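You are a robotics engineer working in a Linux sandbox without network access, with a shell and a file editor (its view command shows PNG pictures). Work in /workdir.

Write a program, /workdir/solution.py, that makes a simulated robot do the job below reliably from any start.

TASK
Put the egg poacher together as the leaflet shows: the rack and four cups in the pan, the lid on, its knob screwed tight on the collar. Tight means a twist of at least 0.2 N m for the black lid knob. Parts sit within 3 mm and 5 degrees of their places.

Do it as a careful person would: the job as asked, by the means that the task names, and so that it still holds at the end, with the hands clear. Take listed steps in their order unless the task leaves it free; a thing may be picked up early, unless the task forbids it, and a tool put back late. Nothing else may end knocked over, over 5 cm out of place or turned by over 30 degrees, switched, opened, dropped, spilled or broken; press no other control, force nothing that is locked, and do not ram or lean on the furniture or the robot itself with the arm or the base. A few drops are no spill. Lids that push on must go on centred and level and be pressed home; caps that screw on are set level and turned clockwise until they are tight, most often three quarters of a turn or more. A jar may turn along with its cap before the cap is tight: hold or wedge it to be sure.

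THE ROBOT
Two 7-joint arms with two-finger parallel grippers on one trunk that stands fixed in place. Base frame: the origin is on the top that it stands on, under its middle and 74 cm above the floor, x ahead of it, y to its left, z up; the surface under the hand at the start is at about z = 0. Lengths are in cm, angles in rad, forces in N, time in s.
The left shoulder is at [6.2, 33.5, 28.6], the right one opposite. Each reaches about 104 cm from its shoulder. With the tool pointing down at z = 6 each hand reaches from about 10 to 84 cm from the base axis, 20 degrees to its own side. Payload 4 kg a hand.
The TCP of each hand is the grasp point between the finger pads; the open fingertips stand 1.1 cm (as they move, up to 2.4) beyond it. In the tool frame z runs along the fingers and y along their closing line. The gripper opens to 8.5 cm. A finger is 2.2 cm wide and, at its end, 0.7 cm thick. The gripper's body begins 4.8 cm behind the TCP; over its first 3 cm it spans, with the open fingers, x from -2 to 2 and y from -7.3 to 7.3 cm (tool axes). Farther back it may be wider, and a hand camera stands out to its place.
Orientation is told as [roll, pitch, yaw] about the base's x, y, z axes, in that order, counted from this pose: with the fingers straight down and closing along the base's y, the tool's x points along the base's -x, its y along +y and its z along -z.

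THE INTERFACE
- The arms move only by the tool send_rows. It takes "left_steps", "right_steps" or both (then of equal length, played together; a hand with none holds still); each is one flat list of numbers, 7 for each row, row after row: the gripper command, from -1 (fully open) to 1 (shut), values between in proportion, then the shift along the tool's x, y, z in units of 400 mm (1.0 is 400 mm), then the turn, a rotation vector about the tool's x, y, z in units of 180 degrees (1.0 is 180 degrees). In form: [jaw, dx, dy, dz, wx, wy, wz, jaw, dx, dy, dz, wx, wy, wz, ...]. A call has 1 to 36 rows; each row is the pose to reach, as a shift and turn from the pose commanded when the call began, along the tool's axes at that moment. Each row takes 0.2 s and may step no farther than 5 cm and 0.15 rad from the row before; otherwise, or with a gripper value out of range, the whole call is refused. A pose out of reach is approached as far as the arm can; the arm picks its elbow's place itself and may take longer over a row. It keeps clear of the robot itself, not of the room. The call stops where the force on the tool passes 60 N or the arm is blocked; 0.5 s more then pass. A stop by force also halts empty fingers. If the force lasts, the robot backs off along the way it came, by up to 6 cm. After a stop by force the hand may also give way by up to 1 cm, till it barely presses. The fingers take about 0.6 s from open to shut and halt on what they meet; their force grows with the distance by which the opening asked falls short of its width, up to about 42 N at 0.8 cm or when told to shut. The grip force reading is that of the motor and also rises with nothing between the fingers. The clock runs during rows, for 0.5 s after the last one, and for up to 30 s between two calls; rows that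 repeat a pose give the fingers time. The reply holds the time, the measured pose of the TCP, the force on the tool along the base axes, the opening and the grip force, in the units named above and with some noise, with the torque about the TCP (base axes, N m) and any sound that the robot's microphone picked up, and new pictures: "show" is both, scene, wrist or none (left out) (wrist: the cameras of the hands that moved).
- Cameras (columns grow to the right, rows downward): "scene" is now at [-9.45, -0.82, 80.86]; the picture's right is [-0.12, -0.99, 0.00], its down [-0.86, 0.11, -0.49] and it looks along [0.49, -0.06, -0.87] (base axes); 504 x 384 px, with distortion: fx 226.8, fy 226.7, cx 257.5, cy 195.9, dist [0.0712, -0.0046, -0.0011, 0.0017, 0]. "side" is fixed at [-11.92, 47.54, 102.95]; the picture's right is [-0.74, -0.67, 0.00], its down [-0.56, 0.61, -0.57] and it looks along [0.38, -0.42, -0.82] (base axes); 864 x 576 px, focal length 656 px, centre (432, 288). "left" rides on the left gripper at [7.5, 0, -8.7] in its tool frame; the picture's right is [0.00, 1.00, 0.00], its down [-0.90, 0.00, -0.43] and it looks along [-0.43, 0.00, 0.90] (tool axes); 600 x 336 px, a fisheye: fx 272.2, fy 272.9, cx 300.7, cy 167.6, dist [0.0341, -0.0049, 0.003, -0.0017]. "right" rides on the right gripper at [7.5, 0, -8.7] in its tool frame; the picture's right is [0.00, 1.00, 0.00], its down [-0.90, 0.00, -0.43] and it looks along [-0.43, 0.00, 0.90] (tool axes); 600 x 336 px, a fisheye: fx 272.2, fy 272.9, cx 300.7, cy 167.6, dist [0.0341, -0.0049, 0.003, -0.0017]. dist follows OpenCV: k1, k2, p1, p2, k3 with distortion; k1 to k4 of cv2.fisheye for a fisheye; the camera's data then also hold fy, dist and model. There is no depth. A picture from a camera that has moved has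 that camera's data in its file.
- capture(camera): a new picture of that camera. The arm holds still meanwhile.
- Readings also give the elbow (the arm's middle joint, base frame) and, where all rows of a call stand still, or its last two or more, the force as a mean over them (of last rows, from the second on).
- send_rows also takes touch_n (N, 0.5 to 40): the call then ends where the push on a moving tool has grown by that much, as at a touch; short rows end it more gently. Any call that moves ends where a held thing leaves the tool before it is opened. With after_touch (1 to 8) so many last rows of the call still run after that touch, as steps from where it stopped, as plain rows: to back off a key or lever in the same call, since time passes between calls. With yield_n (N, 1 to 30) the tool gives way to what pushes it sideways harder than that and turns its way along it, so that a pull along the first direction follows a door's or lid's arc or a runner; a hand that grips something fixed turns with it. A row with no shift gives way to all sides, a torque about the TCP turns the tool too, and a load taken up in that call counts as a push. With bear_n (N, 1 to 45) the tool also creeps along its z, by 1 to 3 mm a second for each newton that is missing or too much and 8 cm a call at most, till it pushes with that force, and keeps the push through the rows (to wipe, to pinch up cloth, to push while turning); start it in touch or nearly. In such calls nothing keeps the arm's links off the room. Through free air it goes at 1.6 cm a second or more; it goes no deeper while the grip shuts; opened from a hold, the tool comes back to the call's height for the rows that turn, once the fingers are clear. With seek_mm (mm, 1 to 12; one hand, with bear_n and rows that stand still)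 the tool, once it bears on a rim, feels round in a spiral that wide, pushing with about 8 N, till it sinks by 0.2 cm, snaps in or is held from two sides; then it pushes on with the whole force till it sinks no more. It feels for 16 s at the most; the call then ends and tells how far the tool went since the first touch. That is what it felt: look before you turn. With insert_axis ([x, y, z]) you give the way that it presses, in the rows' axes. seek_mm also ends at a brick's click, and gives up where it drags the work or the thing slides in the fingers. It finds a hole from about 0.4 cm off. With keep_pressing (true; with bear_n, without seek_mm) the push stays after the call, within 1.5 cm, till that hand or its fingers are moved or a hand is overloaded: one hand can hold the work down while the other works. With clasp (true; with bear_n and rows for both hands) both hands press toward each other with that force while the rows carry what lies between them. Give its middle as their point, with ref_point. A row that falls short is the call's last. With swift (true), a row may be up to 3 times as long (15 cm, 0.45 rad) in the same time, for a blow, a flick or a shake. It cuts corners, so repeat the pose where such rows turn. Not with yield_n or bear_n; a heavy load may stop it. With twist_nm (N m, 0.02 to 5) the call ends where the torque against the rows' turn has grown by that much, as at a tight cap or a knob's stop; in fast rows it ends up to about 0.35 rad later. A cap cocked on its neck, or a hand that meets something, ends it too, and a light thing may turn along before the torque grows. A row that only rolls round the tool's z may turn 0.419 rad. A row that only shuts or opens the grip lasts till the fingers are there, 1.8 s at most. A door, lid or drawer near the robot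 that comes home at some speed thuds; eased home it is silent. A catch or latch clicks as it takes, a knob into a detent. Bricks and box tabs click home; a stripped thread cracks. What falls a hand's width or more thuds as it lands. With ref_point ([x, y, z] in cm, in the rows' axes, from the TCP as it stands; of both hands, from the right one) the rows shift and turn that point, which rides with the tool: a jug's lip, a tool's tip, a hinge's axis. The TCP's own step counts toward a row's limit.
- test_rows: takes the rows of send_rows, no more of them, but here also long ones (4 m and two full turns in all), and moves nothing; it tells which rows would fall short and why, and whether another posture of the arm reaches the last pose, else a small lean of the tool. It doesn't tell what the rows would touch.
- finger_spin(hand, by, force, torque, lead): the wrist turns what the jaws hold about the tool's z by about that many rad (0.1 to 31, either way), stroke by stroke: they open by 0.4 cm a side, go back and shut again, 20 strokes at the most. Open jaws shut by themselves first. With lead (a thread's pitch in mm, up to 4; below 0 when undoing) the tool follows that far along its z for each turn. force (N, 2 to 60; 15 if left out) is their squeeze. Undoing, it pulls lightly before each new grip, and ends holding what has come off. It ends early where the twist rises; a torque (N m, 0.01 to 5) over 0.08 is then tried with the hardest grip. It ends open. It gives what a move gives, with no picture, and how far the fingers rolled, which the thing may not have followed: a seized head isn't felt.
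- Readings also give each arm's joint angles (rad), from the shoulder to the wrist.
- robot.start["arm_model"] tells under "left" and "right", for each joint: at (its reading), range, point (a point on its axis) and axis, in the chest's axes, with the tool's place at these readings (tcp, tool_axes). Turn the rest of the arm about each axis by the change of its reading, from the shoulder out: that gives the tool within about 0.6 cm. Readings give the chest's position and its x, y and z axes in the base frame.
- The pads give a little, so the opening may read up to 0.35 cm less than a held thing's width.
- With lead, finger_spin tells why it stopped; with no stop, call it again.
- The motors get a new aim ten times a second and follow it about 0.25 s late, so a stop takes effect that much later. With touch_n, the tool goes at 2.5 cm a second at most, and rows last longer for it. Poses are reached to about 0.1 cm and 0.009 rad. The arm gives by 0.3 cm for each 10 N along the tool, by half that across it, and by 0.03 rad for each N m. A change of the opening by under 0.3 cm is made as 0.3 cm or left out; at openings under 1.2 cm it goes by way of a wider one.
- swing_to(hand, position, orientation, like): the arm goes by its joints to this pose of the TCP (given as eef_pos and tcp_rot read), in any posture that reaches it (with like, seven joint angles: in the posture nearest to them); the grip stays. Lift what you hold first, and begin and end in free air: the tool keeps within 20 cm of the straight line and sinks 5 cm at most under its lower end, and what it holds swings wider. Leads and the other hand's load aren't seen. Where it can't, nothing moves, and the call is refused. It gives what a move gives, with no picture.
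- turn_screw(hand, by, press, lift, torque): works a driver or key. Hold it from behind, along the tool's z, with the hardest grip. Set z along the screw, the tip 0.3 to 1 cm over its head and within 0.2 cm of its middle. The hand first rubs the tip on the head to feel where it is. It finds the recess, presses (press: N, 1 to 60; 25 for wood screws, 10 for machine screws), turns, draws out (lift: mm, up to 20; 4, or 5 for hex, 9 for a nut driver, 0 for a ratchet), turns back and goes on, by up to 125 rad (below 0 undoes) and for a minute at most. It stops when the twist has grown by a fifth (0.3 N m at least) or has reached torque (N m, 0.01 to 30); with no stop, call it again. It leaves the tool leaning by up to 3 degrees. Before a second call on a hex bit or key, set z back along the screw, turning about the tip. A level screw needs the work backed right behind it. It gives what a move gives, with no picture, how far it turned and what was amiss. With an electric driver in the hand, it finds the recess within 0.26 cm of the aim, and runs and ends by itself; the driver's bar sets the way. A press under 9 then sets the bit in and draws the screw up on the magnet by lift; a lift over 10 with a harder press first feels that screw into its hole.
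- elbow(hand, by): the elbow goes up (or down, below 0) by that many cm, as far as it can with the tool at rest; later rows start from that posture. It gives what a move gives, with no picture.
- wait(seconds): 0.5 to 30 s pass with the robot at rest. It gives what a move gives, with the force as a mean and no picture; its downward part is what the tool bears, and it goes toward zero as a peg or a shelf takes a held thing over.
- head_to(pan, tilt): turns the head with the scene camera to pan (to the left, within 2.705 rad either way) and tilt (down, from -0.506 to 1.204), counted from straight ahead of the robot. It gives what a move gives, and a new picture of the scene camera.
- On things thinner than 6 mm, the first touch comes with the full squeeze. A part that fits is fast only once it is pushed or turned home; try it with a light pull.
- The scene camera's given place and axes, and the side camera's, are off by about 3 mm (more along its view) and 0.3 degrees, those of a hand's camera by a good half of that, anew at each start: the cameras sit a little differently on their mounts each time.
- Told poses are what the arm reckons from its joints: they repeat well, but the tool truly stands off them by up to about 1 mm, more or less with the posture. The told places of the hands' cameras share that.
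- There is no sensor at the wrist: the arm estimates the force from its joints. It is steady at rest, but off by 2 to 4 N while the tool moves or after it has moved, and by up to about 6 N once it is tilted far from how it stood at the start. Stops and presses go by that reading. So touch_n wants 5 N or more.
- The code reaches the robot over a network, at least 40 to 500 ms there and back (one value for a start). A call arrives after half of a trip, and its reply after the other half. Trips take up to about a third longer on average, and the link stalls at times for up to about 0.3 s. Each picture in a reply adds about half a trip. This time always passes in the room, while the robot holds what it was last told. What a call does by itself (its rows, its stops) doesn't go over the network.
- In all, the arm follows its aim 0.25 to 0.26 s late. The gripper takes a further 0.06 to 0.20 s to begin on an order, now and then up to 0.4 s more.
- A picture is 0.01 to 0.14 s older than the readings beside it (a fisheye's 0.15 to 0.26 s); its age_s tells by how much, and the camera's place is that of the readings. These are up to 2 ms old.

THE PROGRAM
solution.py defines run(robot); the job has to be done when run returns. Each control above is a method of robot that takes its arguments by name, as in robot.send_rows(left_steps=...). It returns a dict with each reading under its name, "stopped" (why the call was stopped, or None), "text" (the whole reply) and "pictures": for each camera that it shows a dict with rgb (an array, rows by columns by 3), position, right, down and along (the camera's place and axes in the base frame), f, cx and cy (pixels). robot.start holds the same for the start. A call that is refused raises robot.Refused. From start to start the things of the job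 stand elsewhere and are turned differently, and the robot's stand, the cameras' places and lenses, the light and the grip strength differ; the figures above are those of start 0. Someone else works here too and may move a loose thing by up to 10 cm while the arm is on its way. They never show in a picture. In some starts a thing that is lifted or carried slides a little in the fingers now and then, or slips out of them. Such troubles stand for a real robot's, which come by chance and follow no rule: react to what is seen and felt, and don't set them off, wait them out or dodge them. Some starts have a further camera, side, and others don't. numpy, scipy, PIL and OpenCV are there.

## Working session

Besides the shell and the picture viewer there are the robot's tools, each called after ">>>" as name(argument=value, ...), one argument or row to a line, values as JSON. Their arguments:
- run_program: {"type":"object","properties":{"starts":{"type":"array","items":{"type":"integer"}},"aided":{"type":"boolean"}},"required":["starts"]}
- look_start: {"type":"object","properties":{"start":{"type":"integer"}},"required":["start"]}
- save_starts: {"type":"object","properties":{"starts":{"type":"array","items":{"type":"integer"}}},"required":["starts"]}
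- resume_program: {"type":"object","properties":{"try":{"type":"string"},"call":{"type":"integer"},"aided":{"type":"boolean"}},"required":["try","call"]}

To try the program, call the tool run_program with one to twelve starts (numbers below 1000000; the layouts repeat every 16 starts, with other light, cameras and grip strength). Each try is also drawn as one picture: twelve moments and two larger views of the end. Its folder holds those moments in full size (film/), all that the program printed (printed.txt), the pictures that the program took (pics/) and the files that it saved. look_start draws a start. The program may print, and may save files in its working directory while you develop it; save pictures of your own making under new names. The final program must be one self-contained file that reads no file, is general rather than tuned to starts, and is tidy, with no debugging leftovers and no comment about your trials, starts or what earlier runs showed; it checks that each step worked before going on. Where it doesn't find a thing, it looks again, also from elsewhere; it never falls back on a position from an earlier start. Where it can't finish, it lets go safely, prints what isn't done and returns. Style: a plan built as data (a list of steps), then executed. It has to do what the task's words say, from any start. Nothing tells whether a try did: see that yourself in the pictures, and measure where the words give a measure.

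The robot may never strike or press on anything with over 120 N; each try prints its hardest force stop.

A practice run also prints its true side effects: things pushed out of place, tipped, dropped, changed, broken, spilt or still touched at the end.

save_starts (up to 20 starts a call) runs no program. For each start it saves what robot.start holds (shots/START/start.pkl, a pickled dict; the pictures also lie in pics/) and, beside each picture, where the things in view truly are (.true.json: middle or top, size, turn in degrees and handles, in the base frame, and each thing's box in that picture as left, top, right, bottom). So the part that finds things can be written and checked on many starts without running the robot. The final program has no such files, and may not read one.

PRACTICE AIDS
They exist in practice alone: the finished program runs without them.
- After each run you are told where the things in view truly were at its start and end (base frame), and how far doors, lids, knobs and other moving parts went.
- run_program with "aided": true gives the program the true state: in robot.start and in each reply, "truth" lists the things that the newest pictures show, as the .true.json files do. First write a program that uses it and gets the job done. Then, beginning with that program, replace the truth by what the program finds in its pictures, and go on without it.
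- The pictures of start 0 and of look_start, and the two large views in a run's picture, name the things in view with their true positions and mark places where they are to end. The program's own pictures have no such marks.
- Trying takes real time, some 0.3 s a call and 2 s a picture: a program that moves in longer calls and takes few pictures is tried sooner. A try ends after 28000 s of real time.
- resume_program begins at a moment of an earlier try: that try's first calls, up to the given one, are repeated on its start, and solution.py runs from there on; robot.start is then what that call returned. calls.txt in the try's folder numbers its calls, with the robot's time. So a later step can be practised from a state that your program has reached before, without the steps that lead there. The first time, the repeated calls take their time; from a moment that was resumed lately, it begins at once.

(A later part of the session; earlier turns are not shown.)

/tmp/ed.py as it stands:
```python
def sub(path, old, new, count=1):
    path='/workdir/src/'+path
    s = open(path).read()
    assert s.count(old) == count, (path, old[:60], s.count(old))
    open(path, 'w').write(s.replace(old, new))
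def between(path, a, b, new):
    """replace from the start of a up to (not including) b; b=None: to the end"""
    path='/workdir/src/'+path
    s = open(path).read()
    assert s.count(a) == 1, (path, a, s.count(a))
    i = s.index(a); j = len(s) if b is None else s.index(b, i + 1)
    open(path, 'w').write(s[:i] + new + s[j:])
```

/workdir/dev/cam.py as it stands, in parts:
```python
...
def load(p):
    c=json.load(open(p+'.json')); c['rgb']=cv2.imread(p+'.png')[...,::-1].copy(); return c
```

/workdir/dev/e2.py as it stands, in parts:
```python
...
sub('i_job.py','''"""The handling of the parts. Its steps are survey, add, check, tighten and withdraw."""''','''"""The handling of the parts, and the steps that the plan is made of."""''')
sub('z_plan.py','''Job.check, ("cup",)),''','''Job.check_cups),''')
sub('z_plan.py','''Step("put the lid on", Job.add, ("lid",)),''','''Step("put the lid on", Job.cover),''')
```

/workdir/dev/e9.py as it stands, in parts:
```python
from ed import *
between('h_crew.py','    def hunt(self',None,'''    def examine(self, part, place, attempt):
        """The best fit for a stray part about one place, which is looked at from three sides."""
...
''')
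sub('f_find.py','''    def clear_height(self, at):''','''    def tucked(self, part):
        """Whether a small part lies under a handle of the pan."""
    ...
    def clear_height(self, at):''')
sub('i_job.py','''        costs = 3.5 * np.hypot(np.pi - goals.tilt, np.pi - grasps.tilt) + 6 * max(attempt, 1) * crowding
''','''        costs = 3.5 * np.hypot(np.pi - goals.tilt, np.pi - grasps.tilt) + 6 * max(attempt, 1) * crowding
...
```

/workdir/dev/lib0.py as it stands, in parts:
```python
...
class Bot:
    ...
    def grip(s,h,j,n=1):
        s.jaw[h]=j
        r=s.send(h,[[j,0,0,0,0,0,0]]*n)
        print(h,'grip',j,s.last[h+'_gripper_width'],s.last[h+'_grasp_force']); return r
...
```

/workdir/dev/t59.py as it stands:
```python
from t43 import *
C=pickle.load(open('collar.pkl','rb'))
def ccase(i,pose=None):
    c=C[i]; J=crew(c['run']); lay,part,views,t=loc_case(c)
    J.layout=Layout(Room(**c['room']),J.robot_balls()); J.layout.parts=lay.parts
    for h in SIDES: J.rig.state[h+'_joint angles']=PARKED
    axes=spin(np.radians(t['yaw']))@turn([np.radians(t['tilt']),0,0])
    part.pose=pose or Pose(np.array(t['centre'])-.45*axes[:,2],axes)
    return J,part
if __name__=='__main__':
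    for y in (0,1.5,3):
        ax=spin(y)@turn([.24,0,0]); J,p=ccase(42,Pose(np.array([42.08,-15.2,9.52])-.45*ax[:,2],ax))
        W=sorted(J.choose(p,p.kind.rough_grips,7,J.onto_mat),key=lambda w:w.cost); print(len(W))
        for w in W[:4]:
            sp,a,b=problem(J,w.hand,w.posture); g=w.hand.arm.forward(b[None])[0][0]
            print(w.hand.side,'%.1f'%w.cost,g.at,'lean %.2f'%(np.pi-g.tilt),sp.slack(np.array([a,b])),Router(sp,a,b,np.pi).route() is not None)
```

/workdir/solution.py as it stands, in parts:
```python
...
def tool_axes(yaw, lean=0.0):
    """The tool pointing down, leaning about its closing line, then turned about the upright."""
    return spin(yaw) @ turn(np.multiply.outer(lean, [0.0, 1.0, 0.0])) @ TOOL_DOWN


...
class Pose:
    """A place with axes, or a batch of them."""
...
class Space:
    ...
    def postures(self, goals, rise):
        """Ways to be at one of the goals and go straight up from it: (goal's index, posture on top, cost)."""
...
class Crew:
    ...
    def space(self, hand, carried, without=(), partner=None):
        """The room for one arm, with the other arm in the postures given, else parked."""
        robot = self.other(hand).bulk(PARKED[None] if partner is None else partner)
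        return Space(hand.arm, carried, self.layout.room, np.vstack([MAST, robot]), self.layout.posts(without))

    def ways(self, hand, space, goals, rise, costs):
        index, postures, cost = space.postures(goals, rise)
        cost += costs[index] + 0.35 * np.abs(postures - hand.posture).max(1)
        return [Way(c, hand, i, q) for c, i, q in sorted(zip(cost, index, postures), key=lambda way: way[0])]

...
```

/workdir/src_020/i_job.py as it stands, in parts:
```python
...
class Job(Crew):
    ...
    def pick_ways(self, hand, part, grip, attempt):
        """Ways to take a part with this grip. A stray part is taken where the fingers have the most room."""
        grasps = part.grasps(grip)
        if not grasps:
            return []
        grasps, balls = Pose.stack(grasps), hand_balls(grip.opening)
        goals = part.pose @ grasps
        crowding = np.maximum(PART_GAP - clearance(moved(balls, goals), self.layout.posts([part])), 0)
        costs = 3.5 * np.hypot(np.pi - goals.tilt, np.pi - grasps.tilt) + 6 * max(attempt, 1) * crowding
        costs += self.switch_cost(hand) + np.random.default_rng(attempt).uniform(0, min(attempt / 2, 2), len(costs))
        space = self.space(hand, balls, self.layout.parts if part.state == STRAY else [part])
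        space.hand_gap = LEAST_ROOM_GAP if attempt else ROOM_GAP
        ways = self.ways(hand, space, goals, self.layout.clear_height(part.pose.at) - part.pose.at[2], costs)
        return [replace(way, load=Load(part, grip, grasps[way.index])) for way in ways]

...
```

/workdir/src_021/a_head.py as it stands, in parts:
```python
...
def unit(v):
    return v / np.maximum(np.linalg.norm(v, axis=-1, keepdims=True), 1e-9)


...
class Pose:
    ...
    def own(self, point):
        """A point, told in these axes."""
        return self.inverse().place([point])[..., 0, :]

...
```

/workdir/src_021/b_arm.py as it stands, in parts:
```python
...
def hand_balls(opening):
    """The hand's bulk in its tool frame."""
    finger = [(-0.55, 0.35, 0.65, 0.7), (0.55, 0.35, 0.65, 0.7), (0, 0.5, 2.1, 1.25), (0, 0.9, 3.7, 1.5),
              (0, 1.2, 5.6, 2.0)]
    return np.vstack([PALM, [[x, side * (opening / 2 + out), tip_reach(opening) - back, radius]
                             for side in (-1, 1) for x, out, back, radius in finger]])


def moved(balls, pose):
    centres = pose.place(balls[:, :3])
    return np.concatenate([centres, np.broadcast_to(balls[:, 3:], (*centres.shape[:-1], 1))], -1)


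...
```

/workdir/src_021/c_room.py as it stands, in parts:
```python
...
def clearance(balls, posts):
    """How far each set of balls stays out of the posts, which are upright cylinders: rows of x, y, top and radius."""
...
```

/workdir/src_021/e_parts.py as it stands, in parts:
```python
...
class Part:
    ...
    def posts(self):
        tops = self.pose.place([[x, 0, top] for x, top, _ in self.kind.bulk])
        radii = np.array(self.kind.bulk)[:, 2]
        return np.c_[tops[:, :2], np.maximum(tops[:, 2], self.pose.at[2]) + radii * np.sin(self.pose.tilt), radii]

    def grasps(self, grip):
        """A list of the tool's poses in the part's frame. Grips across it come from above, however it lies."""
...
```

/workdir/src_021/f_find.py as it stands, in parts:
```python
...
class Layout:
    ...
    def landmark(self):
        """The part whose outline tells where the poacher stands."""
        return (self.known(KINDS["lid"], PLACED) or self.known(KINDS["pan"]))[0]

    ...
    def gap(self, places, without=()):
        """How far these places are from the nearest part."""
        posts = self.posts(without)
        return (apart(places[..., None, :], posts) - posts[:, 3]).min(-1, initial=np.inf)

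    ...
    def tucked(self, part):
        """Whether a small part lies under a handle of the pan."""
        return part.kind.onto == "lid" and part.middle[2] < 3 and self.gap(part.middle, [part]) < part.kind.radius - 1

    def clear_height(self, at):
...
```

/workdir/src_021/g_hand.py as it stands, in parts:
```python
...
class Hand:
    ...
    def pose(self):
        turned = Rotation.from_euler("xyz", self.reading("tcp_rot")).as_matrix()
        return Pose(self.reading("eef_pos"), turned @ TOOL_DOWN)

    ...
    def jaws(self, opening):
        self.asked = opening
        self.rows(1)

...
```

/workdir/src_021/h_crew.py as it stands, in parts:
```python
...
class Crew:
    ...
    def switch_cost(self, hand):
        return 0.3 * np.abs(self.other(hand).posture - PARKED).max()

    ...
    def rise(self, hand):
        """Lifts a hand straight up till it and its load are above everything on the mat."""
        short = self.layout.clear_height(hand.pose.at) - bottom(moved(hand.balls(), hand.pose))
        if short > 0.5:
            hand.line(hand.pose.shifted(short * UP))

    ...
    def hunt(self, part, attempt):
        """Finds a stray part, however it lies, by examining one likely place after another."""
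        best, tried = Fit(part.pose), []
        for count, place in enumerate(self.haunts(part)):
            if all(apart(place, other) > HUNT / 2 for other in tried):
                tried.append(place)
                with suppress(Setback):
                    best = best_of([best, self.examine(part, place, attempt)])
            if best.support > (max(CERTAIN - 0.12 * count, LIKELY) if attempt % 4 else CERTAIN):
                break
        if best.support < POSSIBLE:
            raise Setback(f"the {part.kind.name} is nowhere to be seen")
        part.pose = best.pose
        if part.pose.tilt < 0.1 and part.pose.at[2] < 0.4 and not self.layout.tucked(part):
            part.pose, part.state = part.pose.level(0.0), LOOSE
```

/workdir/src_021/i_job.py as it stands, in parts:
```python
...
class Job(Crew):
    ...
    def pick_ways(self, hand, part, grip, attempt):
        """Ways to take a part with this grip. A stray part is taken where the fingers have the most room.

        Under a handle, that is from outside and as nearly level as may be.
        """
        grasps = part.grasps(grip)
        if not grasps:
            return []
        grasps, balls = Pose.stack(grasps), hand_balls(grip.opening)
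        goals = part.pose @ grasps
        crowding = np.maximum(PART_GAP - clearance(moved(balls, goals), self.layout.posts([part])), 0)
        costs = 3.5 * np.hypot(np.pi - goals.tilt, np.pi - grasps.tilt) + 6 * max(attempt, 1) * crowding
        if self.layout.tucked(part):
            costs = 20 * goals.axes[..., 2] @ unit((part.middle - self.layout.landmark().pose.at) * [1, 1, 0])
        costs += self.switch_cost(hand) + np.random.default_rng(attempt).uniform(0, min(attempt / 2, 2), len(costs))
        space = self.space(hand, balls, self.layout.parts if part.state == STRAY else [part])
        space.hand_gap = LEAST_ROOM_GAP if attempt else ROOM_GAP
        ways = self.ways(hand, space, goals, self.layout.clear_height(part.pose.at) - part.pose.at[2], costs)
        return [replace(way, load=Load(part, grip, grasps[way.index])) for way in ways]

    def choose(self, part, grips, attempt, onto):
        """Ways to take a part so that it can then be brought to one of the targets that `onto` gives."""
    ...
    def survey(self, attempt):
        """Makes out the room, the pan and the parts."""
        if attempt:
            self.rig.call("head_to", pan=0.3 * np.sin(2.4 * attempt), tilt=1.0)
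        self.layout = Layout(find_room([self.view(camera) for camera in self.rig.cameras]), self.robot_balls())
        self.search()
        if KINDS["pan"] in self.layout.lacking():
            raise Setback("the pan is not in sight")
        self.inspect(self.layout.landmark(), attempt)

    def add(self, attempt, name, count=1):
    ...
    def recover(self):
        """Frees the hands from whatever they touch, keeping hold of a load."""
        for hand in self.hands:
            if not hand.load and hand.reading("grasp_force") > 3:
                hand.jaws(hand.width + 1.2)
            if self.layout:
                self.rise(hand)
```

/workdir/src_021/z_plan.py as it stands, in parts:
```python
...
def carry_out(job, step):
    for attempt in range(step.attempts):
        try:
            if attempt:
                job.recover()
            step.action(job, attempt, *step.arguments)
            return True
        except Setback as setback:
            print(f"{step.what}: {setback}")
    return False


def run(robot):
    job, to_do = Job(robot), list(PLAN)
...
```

```bash
cd /workdir/dev; export OMP_NUM_THREADS=1 OPENBLAS_NUM_THREADS=1
cat > e40.py <<'EOF'
from ed import *
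sub('z_plan.py','''        try:
            if attempt:
                job.recover()
            step.action(job, attempt, *step.arguments)
            return True
        except Setback as setback:
            print(f"{step.what}: {setback}")
''','''        try:
            step.action(job, attempt, *step.arguments)
            return True
        except Setback as setback:
            print(f"{step.what}: {setback}")
        with suppress(Setback):
            job.recover()
''')
sub('i_job.py','''                hand.jaws(hand.width + 1.2)
            if self.layout:
                self.rise(hand)
''','''                hand.jaws(hand.width + 1.2)
        for hand in self.hands if self.layout else ():
            self.rise(hand)
''')
between('i_job.py','''        """Ways to take a part with this grip. A stray''','''        grasps = part.grasps(grip)''','''        """Ways to take a part with this grip. A stray part is taken where the fingers have the most room."""
''')
sub('i_job.py','''        if self.layout.tucked(part):
            costs = 20 * goals.axes[..., 2] @ unit((part.middle - self.layout.landmark().pose.at) * [1, 1, 0])
''','')
EOF
python3 e40.py; cd ..; ./build.sh; cd dev
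cat > t65.py <<'EOF'
from t59 import *
for i in map(int,sys.argv[1:]):
    J,p=ccase(i); lm=J.layout.landmark()
    print(i,C[i]['run'],J.layout.tucked(p),'own',lm.pose.own(p.pose.at).round(1),'at',p.pose.at.round(1),'gap %.1f'%J.layout.gap(p.middle,[p]),'leaflet',J.layout.room.leaflet)
    out=unit((p.middle-lm.pose.at)*[1,1,0])
    for att in (0,1,4):
        W=sorted(J.choose(p,p.kind.rough_grips,att,J.onto_mat),key=lambda w:w.cost)
        for w in W[:1]:
            g=p.pose@w.load.grasp; b=moved(hand_balls(w.load.grip.opening),g)
            print('   ',att,len(W),w.hand.side,'%.1f'%w.cost,'lean %.2f'%(np.pi-g.tilt),'outward %.2f'%(-g.axes[:,2]@out),'closing.radial %.2f'%abs(g.axes[:,1]@out),'clear %.2f'%clearance(b,J.layout.posts([p])))
EOF
python3 t65.py 92 93 102 103 30 56 95
```

```text
1834 solution.py
92 022_start141 True own [  6.9 -13.7  -4. ] at [53.6 -0.6  1. ] gap 0.7 leaflet [58.  -0.5  0. ]
    0 86 left 36.9 lean 0.15 outward -0.15 closing.radial 0.03 clear -0.83
    1 89 left 34.5 lean 0.00 outward 0.00 closing.radial 0.23 clear -0.10
    4 95 left 45.3 lean 0.00 outward 0.00 closing.radial 0.23 clear -0.10
93 022_start141 True own [  6.9 -13.8  -4. ] at [53.6 -0.6  1. ] gap 0.8 leaflet [58.  -0.5  0. ]
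    0 86 left 36.8 lean 0.15 outward -0.15 closing.radial 0.03 clear -0.82
    1 88 left 34.3 lean 0.00 outward 0.00 closing.radial 0.23 clear -0.07
    4 95 left 44.6 lean 0.00 outward 0.00 closing.radial 0.23 clear -0.07
102 022_start146 True own [14.2  4.4 -4.9] at [54.8 -8.5  0. ] gap 0.2 leaflet [ 58. -10.   0.]
    1 90 left 11.1 lean 0.15 outward -0.15 closing.radial 0.05 clear -0.86
    4 91 left 35.0 lean 0.15 outward -0.15 closing.radial 0.05 clear -0.86
103 022_start147 True own [15.1  0.2 -4.9] at [ 53.3 -16.    0. ] gap 0.4 leaflet [ 57.5 -15.    0. ]
    0 69 left 10.1 lean 0.15 outward -0.15 closing.radial 0.00 clear -0.68
    1 87 left 6.8 lean 0.00 outward 0.00 closing.radial 0.00 clear -0.16
    4 102 left 17.2 lean 0.00 outward 0.00 closing.radial 0.00 clear -0.16
30 021_start129 True own [-4.  11.3 -4.8] at [34.1 -8.7  0. ] gap -2.4 leaflet [ 57.5 -20.    0. ]
    0 64 right 13.4 lean 0.15 outward 0.12 closing.radial 0.59 clear -1.61
    1 61 right 13.7 lean 0.15 outward 0.12 closing.radial 0.59 clear -1.61
    4 70 right 50.8 lean 0.15 outward 0.12 closing.radial 0.59 clear -1.61
56 021_start133 True own [10.6 -8.8 -4. ] at [40.5 -3.9  1. ] gap -0.7 leaflet [57.5  6.5  0. ]
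    0 58 right 26.1 lean 1.02 outward 0.80 closing.radial 0.36 clear -0.59
    1 63 right 26.5 lean 1.02 outward 0.80 closing.radial 0.36 clear -0.59
    4 84 right 43.9 lean 1.02 outward 0.80 closing.radial 0.36 clear -0.59
95 022_start143 True own [  4.5 -11.   -4. ] at [ 48.  -11.9   1. ] gap -2.1 leaflet [ 57.5 -10.5   0. ]
    0 59 right 36.9 lean 0.87 outward 0.30 closing.radial 0.92 clear -2.11
    1 53 right 35.3 lean 1.02 outward 0.34 closing.radial 0.92 clear -2.03
    4 80 right 80.3 lean 0.15 outward 0.12 closing.radial 0.60 clear -1.79
```

```bash
cd /workdir/dev; export OMP_NUM_THREADS=1 OPENBLAS_NUM_THREADS=1
cat > e41.py <<'EOF'
from ed import *
sub('i_job.py','''        """Ways to take a part with this grip. A stray part is taken where the fingers have the most room."""
''','''        """Ways to take a part with this grip. A stray part is taken where the fingers have the most room.

        Under a handle, that is from outside and as nearly level as may be.
        """
''')
sub('i_job.py','''        costs += self.switch_cost(hand) + np.random''','''        if self.layout.tucked(part):
            costs = 20 * goals.axes[..., 2] @ unit((part.middle - self.layout.landmark().pose.at) * [1, 1, 0])
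        costs += self.switch_cost(hand) + np.random''')
sub('f_find.py','''self.gap(part.middle, [part]) < part.kind.radius - 1
''','''self.gap(part.middle, [part]) < -0.5
''')
sub('h_crew.py','''        if part.pose.tilt < 0.1 and part.pose.at[2] < 0.4 and not self.layout.tucked(part):
''','''        in_the_open = self.layout.gap(part.middle, [part]) > part.kind.radius - 1
        if part.pose.tilt < 0.1 and part.pose.at[2] < 0.4 and in_the_open:
''')
EOF
python3 e41.py; cd ..; ./build.sh; cd dev
python3 t65.py 92 102 103 30 56 95; python3 fake.py 5 | tail -5; python3 unused.py; awk 'length>120' ../solution.py
```

```text
1840 solution.py
92 022_start141 False own [  6.9 -13.7  -4. ] at [53.6 -0.6  1. ] gap 0.7 leaflet [58.  -0.5  0. ]
    0 86 left 36.9 lean 0.15 outward -0.15 closing.radial 0.03 clear -0.83
    1 89 left 34.5 lean 0.00 outward 0.00 closing.radial 0.23 clear -0.10
    4 95 left 45.3 lean 0.00 outward 0.00 closing.radial 0.23 clear -0.10
102 022_start146 False own [14.2  4.4 -4.9] at [54.8 -8.5  0. ] gap 0.2 leaflet [ 58. -10.   0.]
    1 90 left 11.1 lean 0.15 outward -0.15 closing.radial 0.05 clear -0.86
    4 91 left 35.0 lean 0.15 outward -0.15 closing.radial 0.05 clear -0.86
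103 022_start147 False own [15.1  0.2 -4.9] at [ 53.3 -16.    0. ] gap 0.4 leaflet [ 57.5 -15.    0. ]
    0 69 left 10.1 lean 0.15 outward -0.15 closing.radial 0.00 clear -0.68
    1 87 left 6.8 lean 0.00 outward 0.00 closing.radial 0.00 clear -0.16
    4 102 left 17.2 lean 0.00 outward 0.00 closing.radial 0.00 clear -0.16
30 021_start129 True own [-4.  11.3 -4.8] at [34.1 -8.7  0. ] gap -2.4 leaflet [ 57.5 -20.    0. ]
    0 43 right -14.7 lean 1.02 outward 0.85 closing.radial 0.10 clear -2.15
    1 43 right -14.3 lean 1.02 outward 0.85 closing.radial 0.10 clear -2.15
    4 55 right -14.0 lean 1.02 outward 0.85 closing.radial 0.10 clear -2.15
56 021_start133 True own [10.6 -8.8 -4. ] at [40.5 -3.9  1. ] gap -0.7 leaflet [57.5  6.5  0. ]
    0 51 right -4.0 lean 1.02 outward 0.80 closing.radial 0.36 clear -0.59
    1 46 right -3.5 lean 1.02 outward 0.80 closing.radial 0.36 clear -0.59
    4 55 right -4.0 lean 1.02 outward 0.80 closing.radial 0.36 clear -0.59
95 022_start143 True own [  4.5 -11.   -4. ] at [ 48.  -11.9   1. ] gap -2.1 leaflet [ 57.5 -10.5   0. ]
    0 64 right 7.3 lean 0.87 outward 0.30 closing.radial 0.92 clear -2.11
    1 72 right 5.8 lean 1.02 outward 0.34 closing.radial 0.92 clear -2.03
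    4 58 right 8.6 lean 0.60 outward 0.35 closing.radial 0.78 clear -1.95
5 The egg poacher is put together.
   sim 610s cpu 15s swings 40 l2.5 r2.4 l0.7 l0.9 l0.3 [rack l 0.00] l1.0 l1.6 l1.3 [cup l 0.00] l1.4 l1.0 r0.6 r1.2 r0.3 [cup r 0.00] r1.0 r0.7 r0.9 [cup*6.7 r 0.00] r0.3 [down 0.00 tilt 0.00 z 1.4] r0.4 r0.5 [cup r 0.00] r2.1 r0.6 r0.6 [cup*0.8 r 0.52] r1.1 [down 0.52 tilt 0.00 z 1.5] r1.2 l1.0 l0.9 [cup l 0.00] l3.0 l0.3 l0.7 l0.1 [lid l 0.00] l0.8 l0.7 [collar l 0.00] l0.7 l0.9 l0.4 [knob l 0.15] l1.3 l0.9 r1.0 r1.7 l1.4
def run
def __getitem__
def __matmul__
arg withdraw attempt
```

```bash
cd /workdir/dev; export OMP_NUM_THREADS=1 OPENBLAS_NUM_THREADS=1
cat > t66.py <<'EOF'
from t59 import *
J,p=ccase(30); h=J.hands[0]
sp=J.space(h,hand_balls(5))
g=Pose(np.array([[30,10,-20.],[30,12,-20]]),tool_axes(np.zeros(2)))
print(sp.postures(g,5.0)); print(J.ways(h,sp,g,5.0,np.zeros(2)))
g=Pose(np.array([[300,10,20.],[300,12,20]]),tool_axes(np.zeros(2)))
print(J.ways(h,sp,g,5.0,np.zeros(2)))
EOF
python3 t66.py; cd ..; grep -n "open(\|truth\|pickle\|import os" solution.py; tail -25 solution.py; rm -rf src_022; cp -r src src_022
```

```text
(array([], dtype=int64), array([], shape=(0, 7), dtype=float64), array([], dtype=float64))
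[]
[]
    Step("put the knob on the stud", Job.add, ("knob",)),
    Step("screw the knob tight", Job.tighten, attempts=3),
]
FINISH = Step("let go and take the hands away", Job.withdraw, attempts=3)


def carry_out(job, step):
    for attempt in range(step.attempts):
        try:
            step.action(job, attempt, *step.arguments)
            return True
        except Setback as setback:
            print(f"{step.what}: {setback}")
        with suppress(Setback):
            job.recover()
    return False


def run(robot):
    job, to_do = Job(robot), list(PLAN)
    while to_do and carry_out(job, to_do[0]):
        to_do.pop(0)
    if not carry_out(job, FINISH):
        to_do.append(FINISH)
    print("Not done: " + "; ".join(step.what for step in to_do) if to_do else "The egg poacher is put together.")
```

>>> run_program(
  starts=[152,153,154,155,156,157,158,159,160,161,162,163],
  aided=false,
)

```text
start 152: the program ran to its end; ended at 730 s after 391 calls; force stops 0; side effects: none; picture: runs/023_start152/film.png
truly, at the start (base frame, cm): poacher pan middle [35.6, -0.1, 2.8], turned -91.0 degrees; poacher rack middle [48.9, 31.8, 1.4], turned 3.0 degrees; poaching cup middle [13.3, 7.0, 2.3], turned 51.0 degrees; poaching cup middle [22.7, 22.4, 2.3], turned -137.0 degrees; poaching cup middle [27.3, 38.0, 2.3], turned -31.0 degrees; poaching cup middle [14.1, -10.5, 2.3], turned 17.0 degrees; glass poacher lid middle [43.8, -27.5, 3.3], turned -87.0 degrees; steel lid collar middle [21.6, -29.2, 0.5], turned 80.0 degrees; black lid knob middle [45.4, -46.1, 1.4], turned -38.0 degrees; egg poacher leaflet middle [66.4, -1.2, 13.3], turned -90.0 degrees
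truly, at the end (base frame, cm): poacher pan middle [35.7, -0.2, 2.8], turned -91.0 degrees; poacher rack middle [35.7, -0.1, 5.8], turned -1.0 degrees; poaching cup middle [32.1, 3.8, 4.4], turned 134.0 degrees; poaching cup middle [31.9, -3.9, 4.4], turned -137.0 degrees; poaching cup middle [39.6, -3.9, 4.4], turned -45.0 degrees; poaching cup middle [39.6, 3.5, 4.4], turned 43.0 degrees; glass poacher lid middle [35.8, -0.3, 8.2], turned -54.0 degrees; steel lid collar middle [35.8, -0.4, 9.7], turned 136.0 degrees; black lid knob middle [35.8, -0.3, 11.6], turned 91.0 degrees
put the knob on the stud: the knob came to rest -0.7 cm off its seat's height
put the knob on the stud: the knob came to rest -0.7 cm off its seat's height
put the knob on the stud: the knob came to rest -0.8 cm off its seat's height
The egg poacher is put together.

start 153: the program ran to its end; ended at 728 s after 411 calls; force stops 0; side effects: none; picture: runs/023_start153/film.png
truly, at the start (base frame, cm): poacher pan middle [38.4, -7.8, 2.8], turned -84.0 degrees; poacher rack middle [46.4, 31.8, 1.4], turned 136.0 degrees; poaching cup middle [17.7, -3.3, 2.3], turned 26.0 degrees; poaching cup middle [10.3, 7.2, 2.3], turned -98.0 degrees; poaching cup middle [14.1, 21.4, 2.3], turned 172.0 degrees; poaching cup middle [16.8, -21.7, 2.3], turned -25.0 degrees; glass poacher lid middle [39.3, -42.1, 3.3], turned -83.0 degrees; steel lid collar middle [23.2, -36.5, 0.5], turned -23.0 degrees; black lid knob middle [19.7, -45.1, 1.4], turned 52.0 degrees; egg poacher leaflet middle [65.3, -13.4, 13.3], turned -86.0 degrees
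truly, at the end (base frame, cm): poacher pan middle [38.5, -7.9, 2.8], turned -85.0 degrees; poacher rack middle [38.5, -7.9, 5.8], turned 95.0 degrees; poaching cup middle [42.6, -11.4, 4.4], turned -40.0 degrees; poaching cup middle [34.4, -4.6, 4.4], turned 140.0 degrees; poaching cup middle [35.1, -12.0, 4.4], turned -129.0 degrees; poaching cup middle [42.0, -3.9, 4.4], turned 50.0 degrees; glass poacher lid middle [38.6, -8.0, 8.2], turned -10.0 degrees; steel lid collar middle [38.6, -8.1, 9.7], turned -26.0 degrees; black lid knob middle [38.6, -8.0, 11.6], turned 21.0 degrees
set the rack into the pan: the rack slipped out of the fingers
The egg poacher is put together.

start 154: the program ran to its end; ended at 647 s after 374 calls; force stops 0; side effects: none; picture: runs/023_start154/film.png
truly, at the start (base frame, cm): poacher pan middle [35.4, -10.6, 2.8], turned -90.0 degrees; poacher rack middle [43.4, 16.9, 1.4], turned -70.0 degrees; poaching cup middle [18.6, 4.4, 2.3], turned -38.0 degrees; poaching cup middle [22.2, 17.7, 2.3], turned 42.0 degrees; poaching cup middle [21.7, 30.4, 2.3], turned -58.0 degrees; poaching cup middle [27.0, -33.4, 2.3], turned 8.0 degrees; glass poacher lid middle [44.4, -37.1, 3.3], turned -179.0 degrees; steel lid collar middle [14.2, -19.7, 0.5], turned -46.0 degrees; black lid knob middle [16.0, -27.3, 1.4], turned 76.0 degrees; egg poacher leaflet middle [67.2, -11.5, 13.3], turned -90.0 degrees
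truly, at the end (base frame, cm): poacher pan middle [35.4, -10.6, 2.8], turned -89.0 degrees; poacher rack middle [35.5, -10.5, 5.8], turned -89.0 degrees; poaching cup middle [31.8, -14.4, 4.4], turned -134.0 degrees; poaching cup middle [39.3, -14.3, 4.4], turned -44.0 degrees; poaching cup middle [31.6, -6.8, 4.4], turned 136.0 degrees; poaching cup middle [39.2, -6.7, 4.4], turned 45.0 degrees; glass poacher lid middle [35.6, -10.7, 8.2], turned 165.0 degrees; steel lid collar middle [35.5, -10.8, 9.7], turned -31.0 degrees; black lid knob middle [35.6, -10.7, 11.6], turned 47.0 degrees
set cup 3 into the rack: the cup has been moved
set cup 4 into the rack: the cup slipped out of the fingers
The egg poacher is put together.

start 155: the program ran to its end; ended at 608 s after 368 calls; force stops 0; side effects: none; picture: runs/023_start155/film.png
truly, at the start (base frame, cm): poacher pan middle [30.4, -15.6, 2.8], turned -90.0 degrees; poacher rack middle [38.7, 14.4, 1.4], turned -77.0 degrees; poaching cup middle [5.8, -14.1, 2.3], turned -101.0 degrees; poaching cup middle [18.4, 9.2, 2.3], turned -16.0 degrees; poaching cup middle [2.8, 12.6, 2.3], turned -171.0 degrees; poaching cup middle [17.7, -39.0, 2.3], turned 159.0 degrees; glass poacher lid middle [38.1, -46.4, 3.3], turned -103.0 degrees; steel lid collar middle [16.0, -48.9, 0.5], turned 17.0 degrees; black lid knob middle [24.3, -62.4, 1.4], turned -179.0 degrees; egg poacher leaflet middle [61.8, -15.6, 13.3], turned -90.0 degrees
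truly, at the end (base frame, cm): poacher pan middle [30.4, -15.4, 2.8], turned -95.0 degrees; poacher rack middle [30.4, -15.4, 5.8], turned -95.0 degrees; poaching cup middle [26.3, -18.8, 4.4], turned -140.0 degrees; poaching cup middle [34.0, -19.4, 4.4], turned -50.0 degrees; poaching cup middle [27.0, -11.2, 4.4], turned 130.0 degrees; poaching cup middle [34.6, -12.0, 4.4], turned 38.0 degrees; glass poacher lid middle [30.4, -15.5, 8.2], turned -104.0 degrees; steel lid collar middle [30.4, -15.5, 9.7], turned 43.0 degrees; black lid knob middle [30.4, -15.5, 11.6], turned -112.0 degrees
put the knob on the stud: the knob came to rest +0.7 cm off its seat's height
The egg poacher is put together.

start 156: the program ran to its end; ended at 674 s after 395 calls; force stops 0; side effects: none; picture: runs/023_start156/film.png
truly, at the start (base frame, cm): poacher pan middle [35.4, 9.4, 2.8], turned -90.0 degrees; poacher rack middle [43.4, 36.9, 1.4], turned -70.0 degrees; poaching cup middle [9.2, 22.0, 2.3], turned 23.0 degrees; poaching cup middle [17.1, 37.5, 2.3], turned 179.0 degrees; poaching cup middle [28.0, 42.8, 2.3], turned -60.0 degrees; poaching cup middle [14.5, 0.9, 2.3], turned 173.0 degrees; glass poacher lid middle [43.2, -20.7, 3.3], turned -83.0 degrees; steel lid collar middle [15.5, -13.2, 0.5], turned 62.0 degrees; black lid knob middle [12.1, -22.1, 1.4], turned -100.0 degrees; egg poacher leaflet middle [66.8, 9.4, 13.3], turned -90.0 degrees
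truly, at the end (base frame, cm): poacher pan middle [35.4, 9.4, 2.8], turned -90.0 degrees; poacher rack middle [35.4, 9.4, 5.8], turned -90.0 degrees; poaching cup middle [31.6, 5.6, 4.4], turned -134.0 degrees; poaching cup middle [39.2, 13.2, 4.4], turned 45.0 degrees; poaching cup middle [39.3, 5.7, 4.4], turned -45.0 degrees; poaching cup middle [31.6, 13.2, 4.4], turned 136.0 degrees; glass poacher lid middle [35.5, 9.4, 8.2], turned 9.0 degrees; steel lid collar middle [35.6, 9.4, 9.7], turned 140.0 degrees; black lid knob middle [35.5, 9.4, 11.6], turned -124.0 degrees
The egg poacher is put together.

start 157: the program ran to its end; ended at 610 s after 344 calls; force stops 0; side effects: none; picture: runs/023_start157/film.png
truly, at the start (base frame, cm): poacher pan middle [38.2, -1.0, 2.8], turned -175.0 degrees; poacher rack middle [43.4, 26.9, 1.4], turned -70.0 degrees; poaching cup middle [16.9, 8.5, 2.3], turned 13.0 degrees; poaching cup middle [23.7, 31.3, 2.3], turned 41.0 degrees; poaching cup middle [38.7, 49.6, 2.3], turned 16.0 degrees; poaching cup middle [23.0, -25.6, 2.3], turned -98.0 degrees; glass poacher lid middle [42.8, -26.5, 3.3], turned -80.0 degrees; steel lid collar middle [25.0, -34.8, 0.5], turned -105.0 degrees; black lid knob middle [17.7, -35.5, 1.4], turned 36.0 degrees; egg poacher leaflet middle [66.8, -0.6, 13.3], turned -90.0 degrees
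truly, at the end (base frame, cm): poacher pan middle [38.2, -1.0, 2.8], turned -175.0 degrees; poacher rack middle [38.3, -1.0, 5.8], turned -175.0 degrees; poaching cup middle [41.7, 3.0, 4.4], turned 51.0 degrees; poaching cup middle [34.1, 2.4, 4.4], turned 139.0 degrees; poaching cup middle [42.2, -4.5, 4.4], turned -40.0 degrees; poaching cup middle [34.9, -5.1, 4.4], turned -129.0 degrees; glass poacher lid middle [38.4, -1.1, 8.2], turned -10.0 degrees; steel lid collar middle [38.4, -1.1, 9.7], turned -127.0 degrees; black lid knob middle [38.4, -1.1, 11.6], turned 29.0 degrees
set cup 2 into the rack: the cup has been moved
The egg poacher is put together.

start 158: the program ran to its end; ended at 848 s after 425 calls; force stops 0; side effects: none; picture: runs/023_start158/film.png
truly, at the start (base frame, cm): poacher pan middle [39.0, -21.6, 2.8], turned 178.0 degrees; poacher rack middle [39.4, 3.9, 1.4], turned -94.0 degrees; poaching cup middle [12.2, -16.0, 2.3], turned -34.0 degrees; poaching cup middle [13.7, 4.7, 2.3], turned 57.0 degrees; poaching cup middle [15.1, 20.4, 2.3], turned -138.0 degrees; poaching cup middle [18.4, -40.0, 2.3], turned -18.0 degrees; glass poacher lid middle [39.3, -47.9, 3.3], turned -91.0 degrees; steel lid collar middle [16.6, -64.5, 0.5], turned -24.0 degrees; black lid knob middle [32.7, -64.5, 1.4], turned -137.0 degrees; egg poacher leaflet middle [65.7, -18.9, 13.3], turned -87.0 degrees
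truly, at the end (base frame, cm): poacher pan middle [39.1, -21.9, 2.8], turned 178.0 degrees; poacher rack middle [39.2, -21.9, 5.8], turned -92.0 degrees; poaching cup middle [35.3, -25.6, 4.4], turned -136.0 degrees; poaching cup middle [35.5, -17.9, 4.4], turned 133.0 degrees; poaching cup middle [42.9, -25.8, 4.4], turned -47.0 degrees; poaching cup middle [43.1, -18.3, 4.4], turned 43.0 degrees; glass poacher lid middle [39.2, -22.0, 8.2], turned 6.0 degrees; steel lid collar middle [39.2, -22.0, 9.7], turned 66.0 degrees; black lid knob middle [39.2, -22.0, 11.6], turned -155.0 degrees
set the rack into the pan: the rack slipped out of the fingers
put the collar on the lid's stud: the collar slipped out of the fingers
put the knob on the stud: the knob is not where it was
The egg poacher is put together.

start 159: the program ran to its end; ended at 532 s after 343 calls; force stops 0; side effects: none; picture: runs/023_start159/film.png
truly, at the start (base frame, cm): poacher pan middle [36.3, -10.0, 2.8], turned -2.0 degrees; poacher rack middle [55.9, 23.2, 1.4], turned 93.0 degrees; poaching cup middle [34.9, 7.5, 2.3], turned -8.0 degrees; poaching cup middle [17.2, 8.0, 2.3], turned 6.0 degrees; poaching cup middle [11.3, 21.8, 2.3], turned -48.0 degrees; poaching cup middle [13.5, -21.8, 2.3], turned 67.0 degrees; glass poacher lid middle [44.7, -40.9, 3.3], turned -90.0 degrees; steel lid collar middle [29.0, -48.0, 0.5], turned -41.0 degrees; black lid knob middle [29.0, -41.3, 1.4], turned -164.0 degrees; egg poacher leaflet middle [66.8, -10.6, 13.3], turned -90.0 degrees
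truly, at the end (base frame, cm): poacher pan middle [36.4, -10.1, 2.8], turned -2.0 degrees; poacher rack middle [36.5, -10.1, 5.8], turned 88.0 degrees; poaching cup middle [40.1, -14.1, 4.4], turned -47.0 degrees; poaching cup middle [40.4, -6.5, 4.4], turned 43.0 degrees; poaching cup middle [32.6, -13.8, 4.4], turned -137.0 degrees; poaching cup middle [32.8, -6.2, 4.4], turned 133.0 degrees; glass poacher lid middle [36.4, -10.2, 8.2], turned -28.0 degrees; steel lid collar middle [36.4, -10.2, 9.7], turned -22.0 degrees; black lid knob middle [36.4, -10.2, 11.6], turned -135.0 degrees
set the rack into the pan: the rack has been moved
The egg poacher is put together.

start 160: the program ran to its end; ended at 554 s after 338 calls; force stops 0; side effects: none; picture: runs/023_start160/film.png
truly, at the start (base frame, cm): poacher pan middle [38.8, -15.4, 2.8], turned 89.0 degrees; poacher rack middle [46.3, 29.9, 1.4], turned 144.0 degrees; poaching cup middle [39.5, 6.2, 2.3], turned 22.0 degrees; poaching cup middle [11.2, 9.3, 2.3], turned 80.0 degrees; poaching cup middle [18.5, 24.5, 2.3], turned 46.0 degrees; poaching cup middle [11.2, -17.4, 2.3], turned 110.0 degrees; glass poacher lid middle [52.2, -46.9, 3.3], turned -74.0 degrees; steel lid collar middle [16.5, -30.0, 0.5], turned -70.0 degrees; black lid knob middle [29.8, -38.3, 1.4], turned 166.0 degrees; egg poacher leaflet middle [65.6, -10.1, 13.3], turned -88.0 degrees
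truly, at the end (base frame, cm): poacher pan middle [38.9, -15.6, 2.8], turned 89.0 degrees; poacher rack middle [38.9, -15.6, 5.8], turned 89.0 degrees; poaching cup middle [42.6, -19.5, 4.4], turned -46.0 degrees; poaching cup middle [35.2, -11.7, 4.4], turned 134.0 degrees; poaching cup middle [42.8, -11.9, 4.4], turned 44.0 degrees; poaching cup middle [35.1, -19.2, 4.4], turned -136.0 degrees; glass poacher lid middle [38.9, -15.7, 8.2], turned -84.0 degrees; steel lid collar middle [38.9, -15.7, 9.7], turned -52.0 degrees; black lid knob middle [38.9, -15.7, 11.6], turned -169.0 degrees
The egg poacher is put together.

start 161: the program ran to its end; ended at 786 s after 431 calls; force stops 0; side effects: none; picture: runs/023_start161/film.png
truly, at the start (base frame, cm): poacher pan middle [35.4, -20.6, 2.8], turned -90.0 degrees; poacher rack middle [42.6, 6.8, 1.4], turned -81.0 degrees; poaching cup middle [8.4, -12.0, 2.3], turned 35.0 degrees; poaching cup middle [24.5, 9.8, 2.3], turned -99.0 degrees; poaching cup middle [14.7, 22.8, 2.3], turned 0.0 degrees; poaching cup middle [18.9, -10.6, 2.3], turned -93.0 degrees; glass poacher lid middle [43.7, -51.3, 3.3], turned -86.0 degrees; steel lid collar middle [28.5, -38.9, 0.5], turned 169.0 degrees; black lid knob middle [13.8, -28.5, 1.4], turned -114.0 degrees; egg poacher leaflet middle [66.8, -20.6, 13.3], turned -90.0 degrees
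truly, at the end (base frame, cm): poacher pan middle [35.4, -20.7, 2.8], turned -90.0 degrees; poacher rack middle [35.4, -20.7, 5.8], turned -180.0 degrees; poaching cup middle [39.0, -16.9, 4.4], turned 45.0 degrees; poaching cup middle [39.1, -24.4, 4.4], turned -45.0 degrees; poaching cup middle [31.6, -16.9, 4.4], turned 135.0 degrees; poaching cup middle [31.6, -24.4, 4.4], turned -135.0 degrees; glass poacher lid middle [35.2, -20.8, 8.2], turned 38.0 degrees; steel lid collar middle [35.2, -20.8, 9.7], turned 146.0 degrees; black lid knob middle [35.2, -20.8, 11.6], turned -93.0 degrees
set the rack into the pan: the rack slipped out of the fingers
set cup 1 into the rack: the cup slipped out of the fingers
set cup 1 into the rack: the cup slipped out of the fingers
The egg poacher is put together.

start 162: the program ran to its end; ended at 623 s after 338 calls; force stops 0; side effects: none; picture: runs/023_start162/film.png
truly, at the start (base frame, cm): poacher pan middle [39.9, -9.7, 2.8], turned -178.0 degrees; poacher rack middle [44.4, 13.9, 1.4], turned -90.0 degrees; poaching cup middle [15.8, -2.0, 2.3], turned 6.0 degrees; poaching cup middle [7.6, 15.8, 2.3], turned 51.0 degrees; poaching cup middle [27.2, 31.2, 2.3], turned -17.0 degrees; poaching cup middle [26.7, -31.1, 2.3], turned -6.0 degrees; glass poacher lid middle [44.6, -42.6, 3.3], turned -92.0 degrees; steel lid collar middle [16.8, -38.7, 0.5], turned 94.0 degrees; black lid knob middle [16.3, -27.8, 1.4], turned -69.0 degrees; egg poacher leaflet middle [66.8, -10.6, 13.3], turned -90.0 degrees
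truly, at the end (base frame, cm): poacher pan middle [40.1, -9.8, 2.8], turned -177.0 degrees; poacher rack middle [40.2, -9.7, 5.8], turned -177.0 degrees; poaching cup middle [36.5, -13.8, 4.4], turned -132.0 degrees; poaching cup middle [36.1, -6.2, 4.4], turned 137.0 degrees; poaching cup middle [44.0, -13.4, 4.4], turned -42.0 degrees; poaching cup middle [43.7, -5.8, 4.4], turned 48.0 degrees; glass poacher lid middle [40.2, -9.8, 8.2], turned -99.0 degrees; steel lid collar middle [40.2, -9.8, 9.7], turned 103.0 degrees; black lid knob middle [40.2, -9.8, 11.6], turned -72.0 degrees
The egg poacher is put together.

start 163: the program ran to its end; ended at 561 s after 336 calls; force stops 0; side effects: none; picture: runs/023_start163/film.png
truly, at the start (base frame, cm): poacher pan middle [38.0, -16.7, 2.8], turned -178.0 degrees; poacher rack middle [43.6, 10.9, 1.4], turned -79.0 degrees; poaching cup middle [24.3, 2.3, 2.3], turned 2.0 degrees; poaching cup middle [14.7, 15.7, 2.3], turned -105.0 degrees; poaching cup middle [16.5, 27.7, 2.3], turned -65.0 degrees; poaching cup middle [14.5, -19.2, 2.3], turned -77.0 degrees; glass poacher lid middle [43.0, -43.4, 3.3], turned -95.0 degrees; steel lid collar middle [32.2, -60.1, 0.5], turned -128.0 degrees; black lid knob middle [19.1, -52.1, 1.4], turned -104.0 degrees; egg poacher leaflet middle [66.8, -15.6, 13.3], turned -90.0 degrees
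truly, at the end (base frame, cm): poacher pan middle [38.1, -16.9, 2.8], turned -178.0 degrees; poacher rack middle [38.2, -16.9, 5.8], turned -88.0 degrees; poaching cup middle [42.0, -20.6, 4.4], turned -43.0 degrees; poaching cup middle [34.5, -20.8, 4.4], turned -133.0 degrees; poaching cup middle [34.2, -13.3, 4.4], turned 137.0 degrees; poaching cup middle [41.8, -13.2, 4.4], turned 47.0 degrees; glass poacher lid middle [38.2, -17.0, 8.2], turned -28.0 degrees; steel lid collar middle [38.1, -17.0, 9.7], turned -1.0 degrees; black lid knob middle [38.2, -17.0, 11.6], turned -125.0 degrees
The egg poacher is put together.
```

View /workdir/runs/023_start152/film.png

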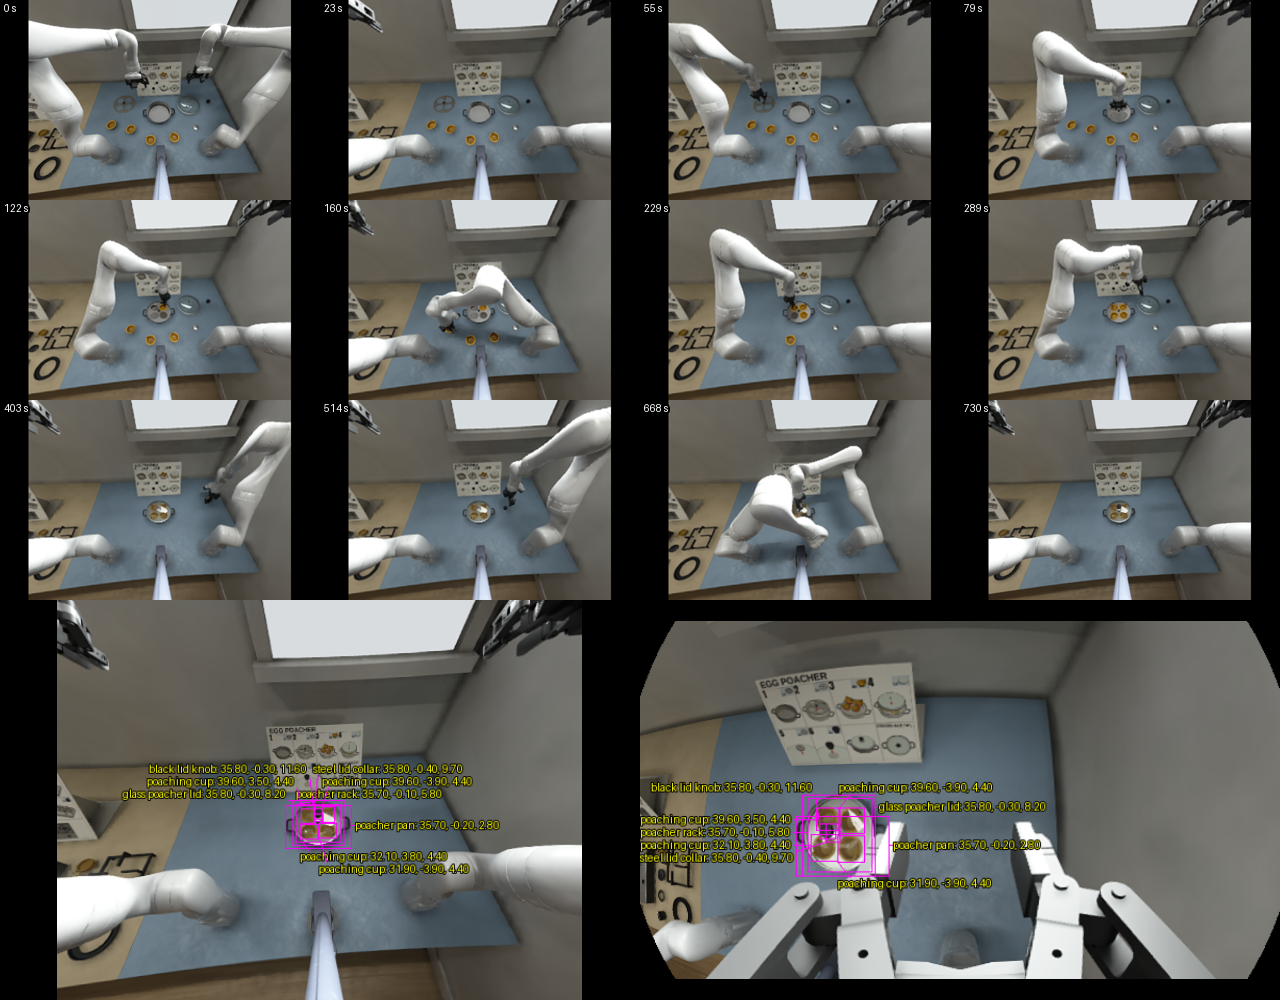

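```bash
cd /workdir/runs/023_start152; ls; ls pics | tail -20; tail -110 calls.txt | cut -c1-220
```

```text
calls.txt
film
film.png
pics
printed.txt
solution.py
298_right.json
298_right.png
315_right.json
315_right.png
319_right.json
319_right.png
322_right.json
322_right.png
325_right.json
325_right.png
331_right.json
331_right.png
337_right.json
337_right.png
342_right.json
342_right.png
351_right.json
351_right.png
363_right.json
363_right.png
282 490.8 s swing_to
283 492.1 s wait
284 492.4 s capture
285 513.9 s swing_to
286 515.3 s send_rows
287 518.7 s send_rows
288 519.9 s wait
289 520.2 s capture
290 521.3 s send_rows
291 523.7 s send_rows
292 525.5 s send_rows
293 526.9 s send_rows
294 528.2 s wait
295 528.4 s capture
296 530.1 s send_rows
297 532.5 s swing_to
298 533.7 s send_rows
299 535.0 s wait
300 535.3 s capture
301 536.4 s send_rows
302 537.7 s wait
303 540.4 s send_rows
304 541.6 s send_rows
305 543.3 s send_rows
306 544.5 s send_rows
307 545.7 s wait
308 546.0 s capture
309 552.4 s swing_to
310 557.3 s swing_to
311 558.5 s send_rows
312 559.6 s send_rows
313 560.9 s wait
314 563.5 s send_rows
315 564.8 s send_rows
316 568.2 s swing_to
317 569.7 s send_rows
318 571.0 s wait
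319 571.2 s capture
320 572.6 s send_rows
321 574.4 s send_rows
322 576.4 s send_rows
323 578.3 s send_rows
324 579.6 s wait
325 587.8 s send_rows
326 588.9 s send_rows
327 590.1 s wait
328 593.9 s send_rows
329 595.8 s send_rows
330 597.0 s wait
331 602.4 s send_rows
332 603.6 s send_rows
333 604.9 s wait
334 608.6 s send_rows
335 610.0 s send_rows
336 611.3 s wait
337 616.7 s send_rows
338 617.9 s send_rows
339 619.2 s wait
340 623.0 s send_rows
341 624.9 s send_rows
342 626.2 s wait
343 631.5 s send_rows
344 632.9 s send_rows
345 634.2 s wait
346 638.0 s send_rows
347 639.9 s send_rows
348 641.2 s wait
349 646.5 s send_rows
350 647.7 s send_rows
351 648.9 s wait
352 652.8 s send_rows
353 654.2 s send_rows
354 655.4 s wait
355 661.6 s send_rows
356 662.8 s send_rows
357 664.1 s wait
358 667.9 s send_rows
359 669.8 s send_rows
360 671.1 s wait
361 676.5 s send_rows
362 677.7 s send_rows
363 678.9 s wait
364 682.8 s send_rows
365 684.7 s send_rows
366 686.0 s wait
367 689.5 s send_rows
368 690.8 s send_rows
369 692.1 s wait
370 693.5 s send_rows
371 695.8 s send_rows
372 697.2 s send_rows
373 698.5 s wait
374 699.7 s send_rows
375 701.0 s send_rows
376 702.2 s send_rows
377 703.5 s wait
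378 705.1 s send_rows
379 706.4 s wait
380 707.6 s send_rows
381 708.9 s wait
382 710.0 s send_rows
383 711.3 s wait
384 712.7 s send_rows
385 714.0 s wait
386 715.3 s send_rows
387 716.7 s send_rows
388 717.7 s send_rows
389 720.3 s swing_to
390 725.0 s swing_to
391 730.2 s swing_to
```

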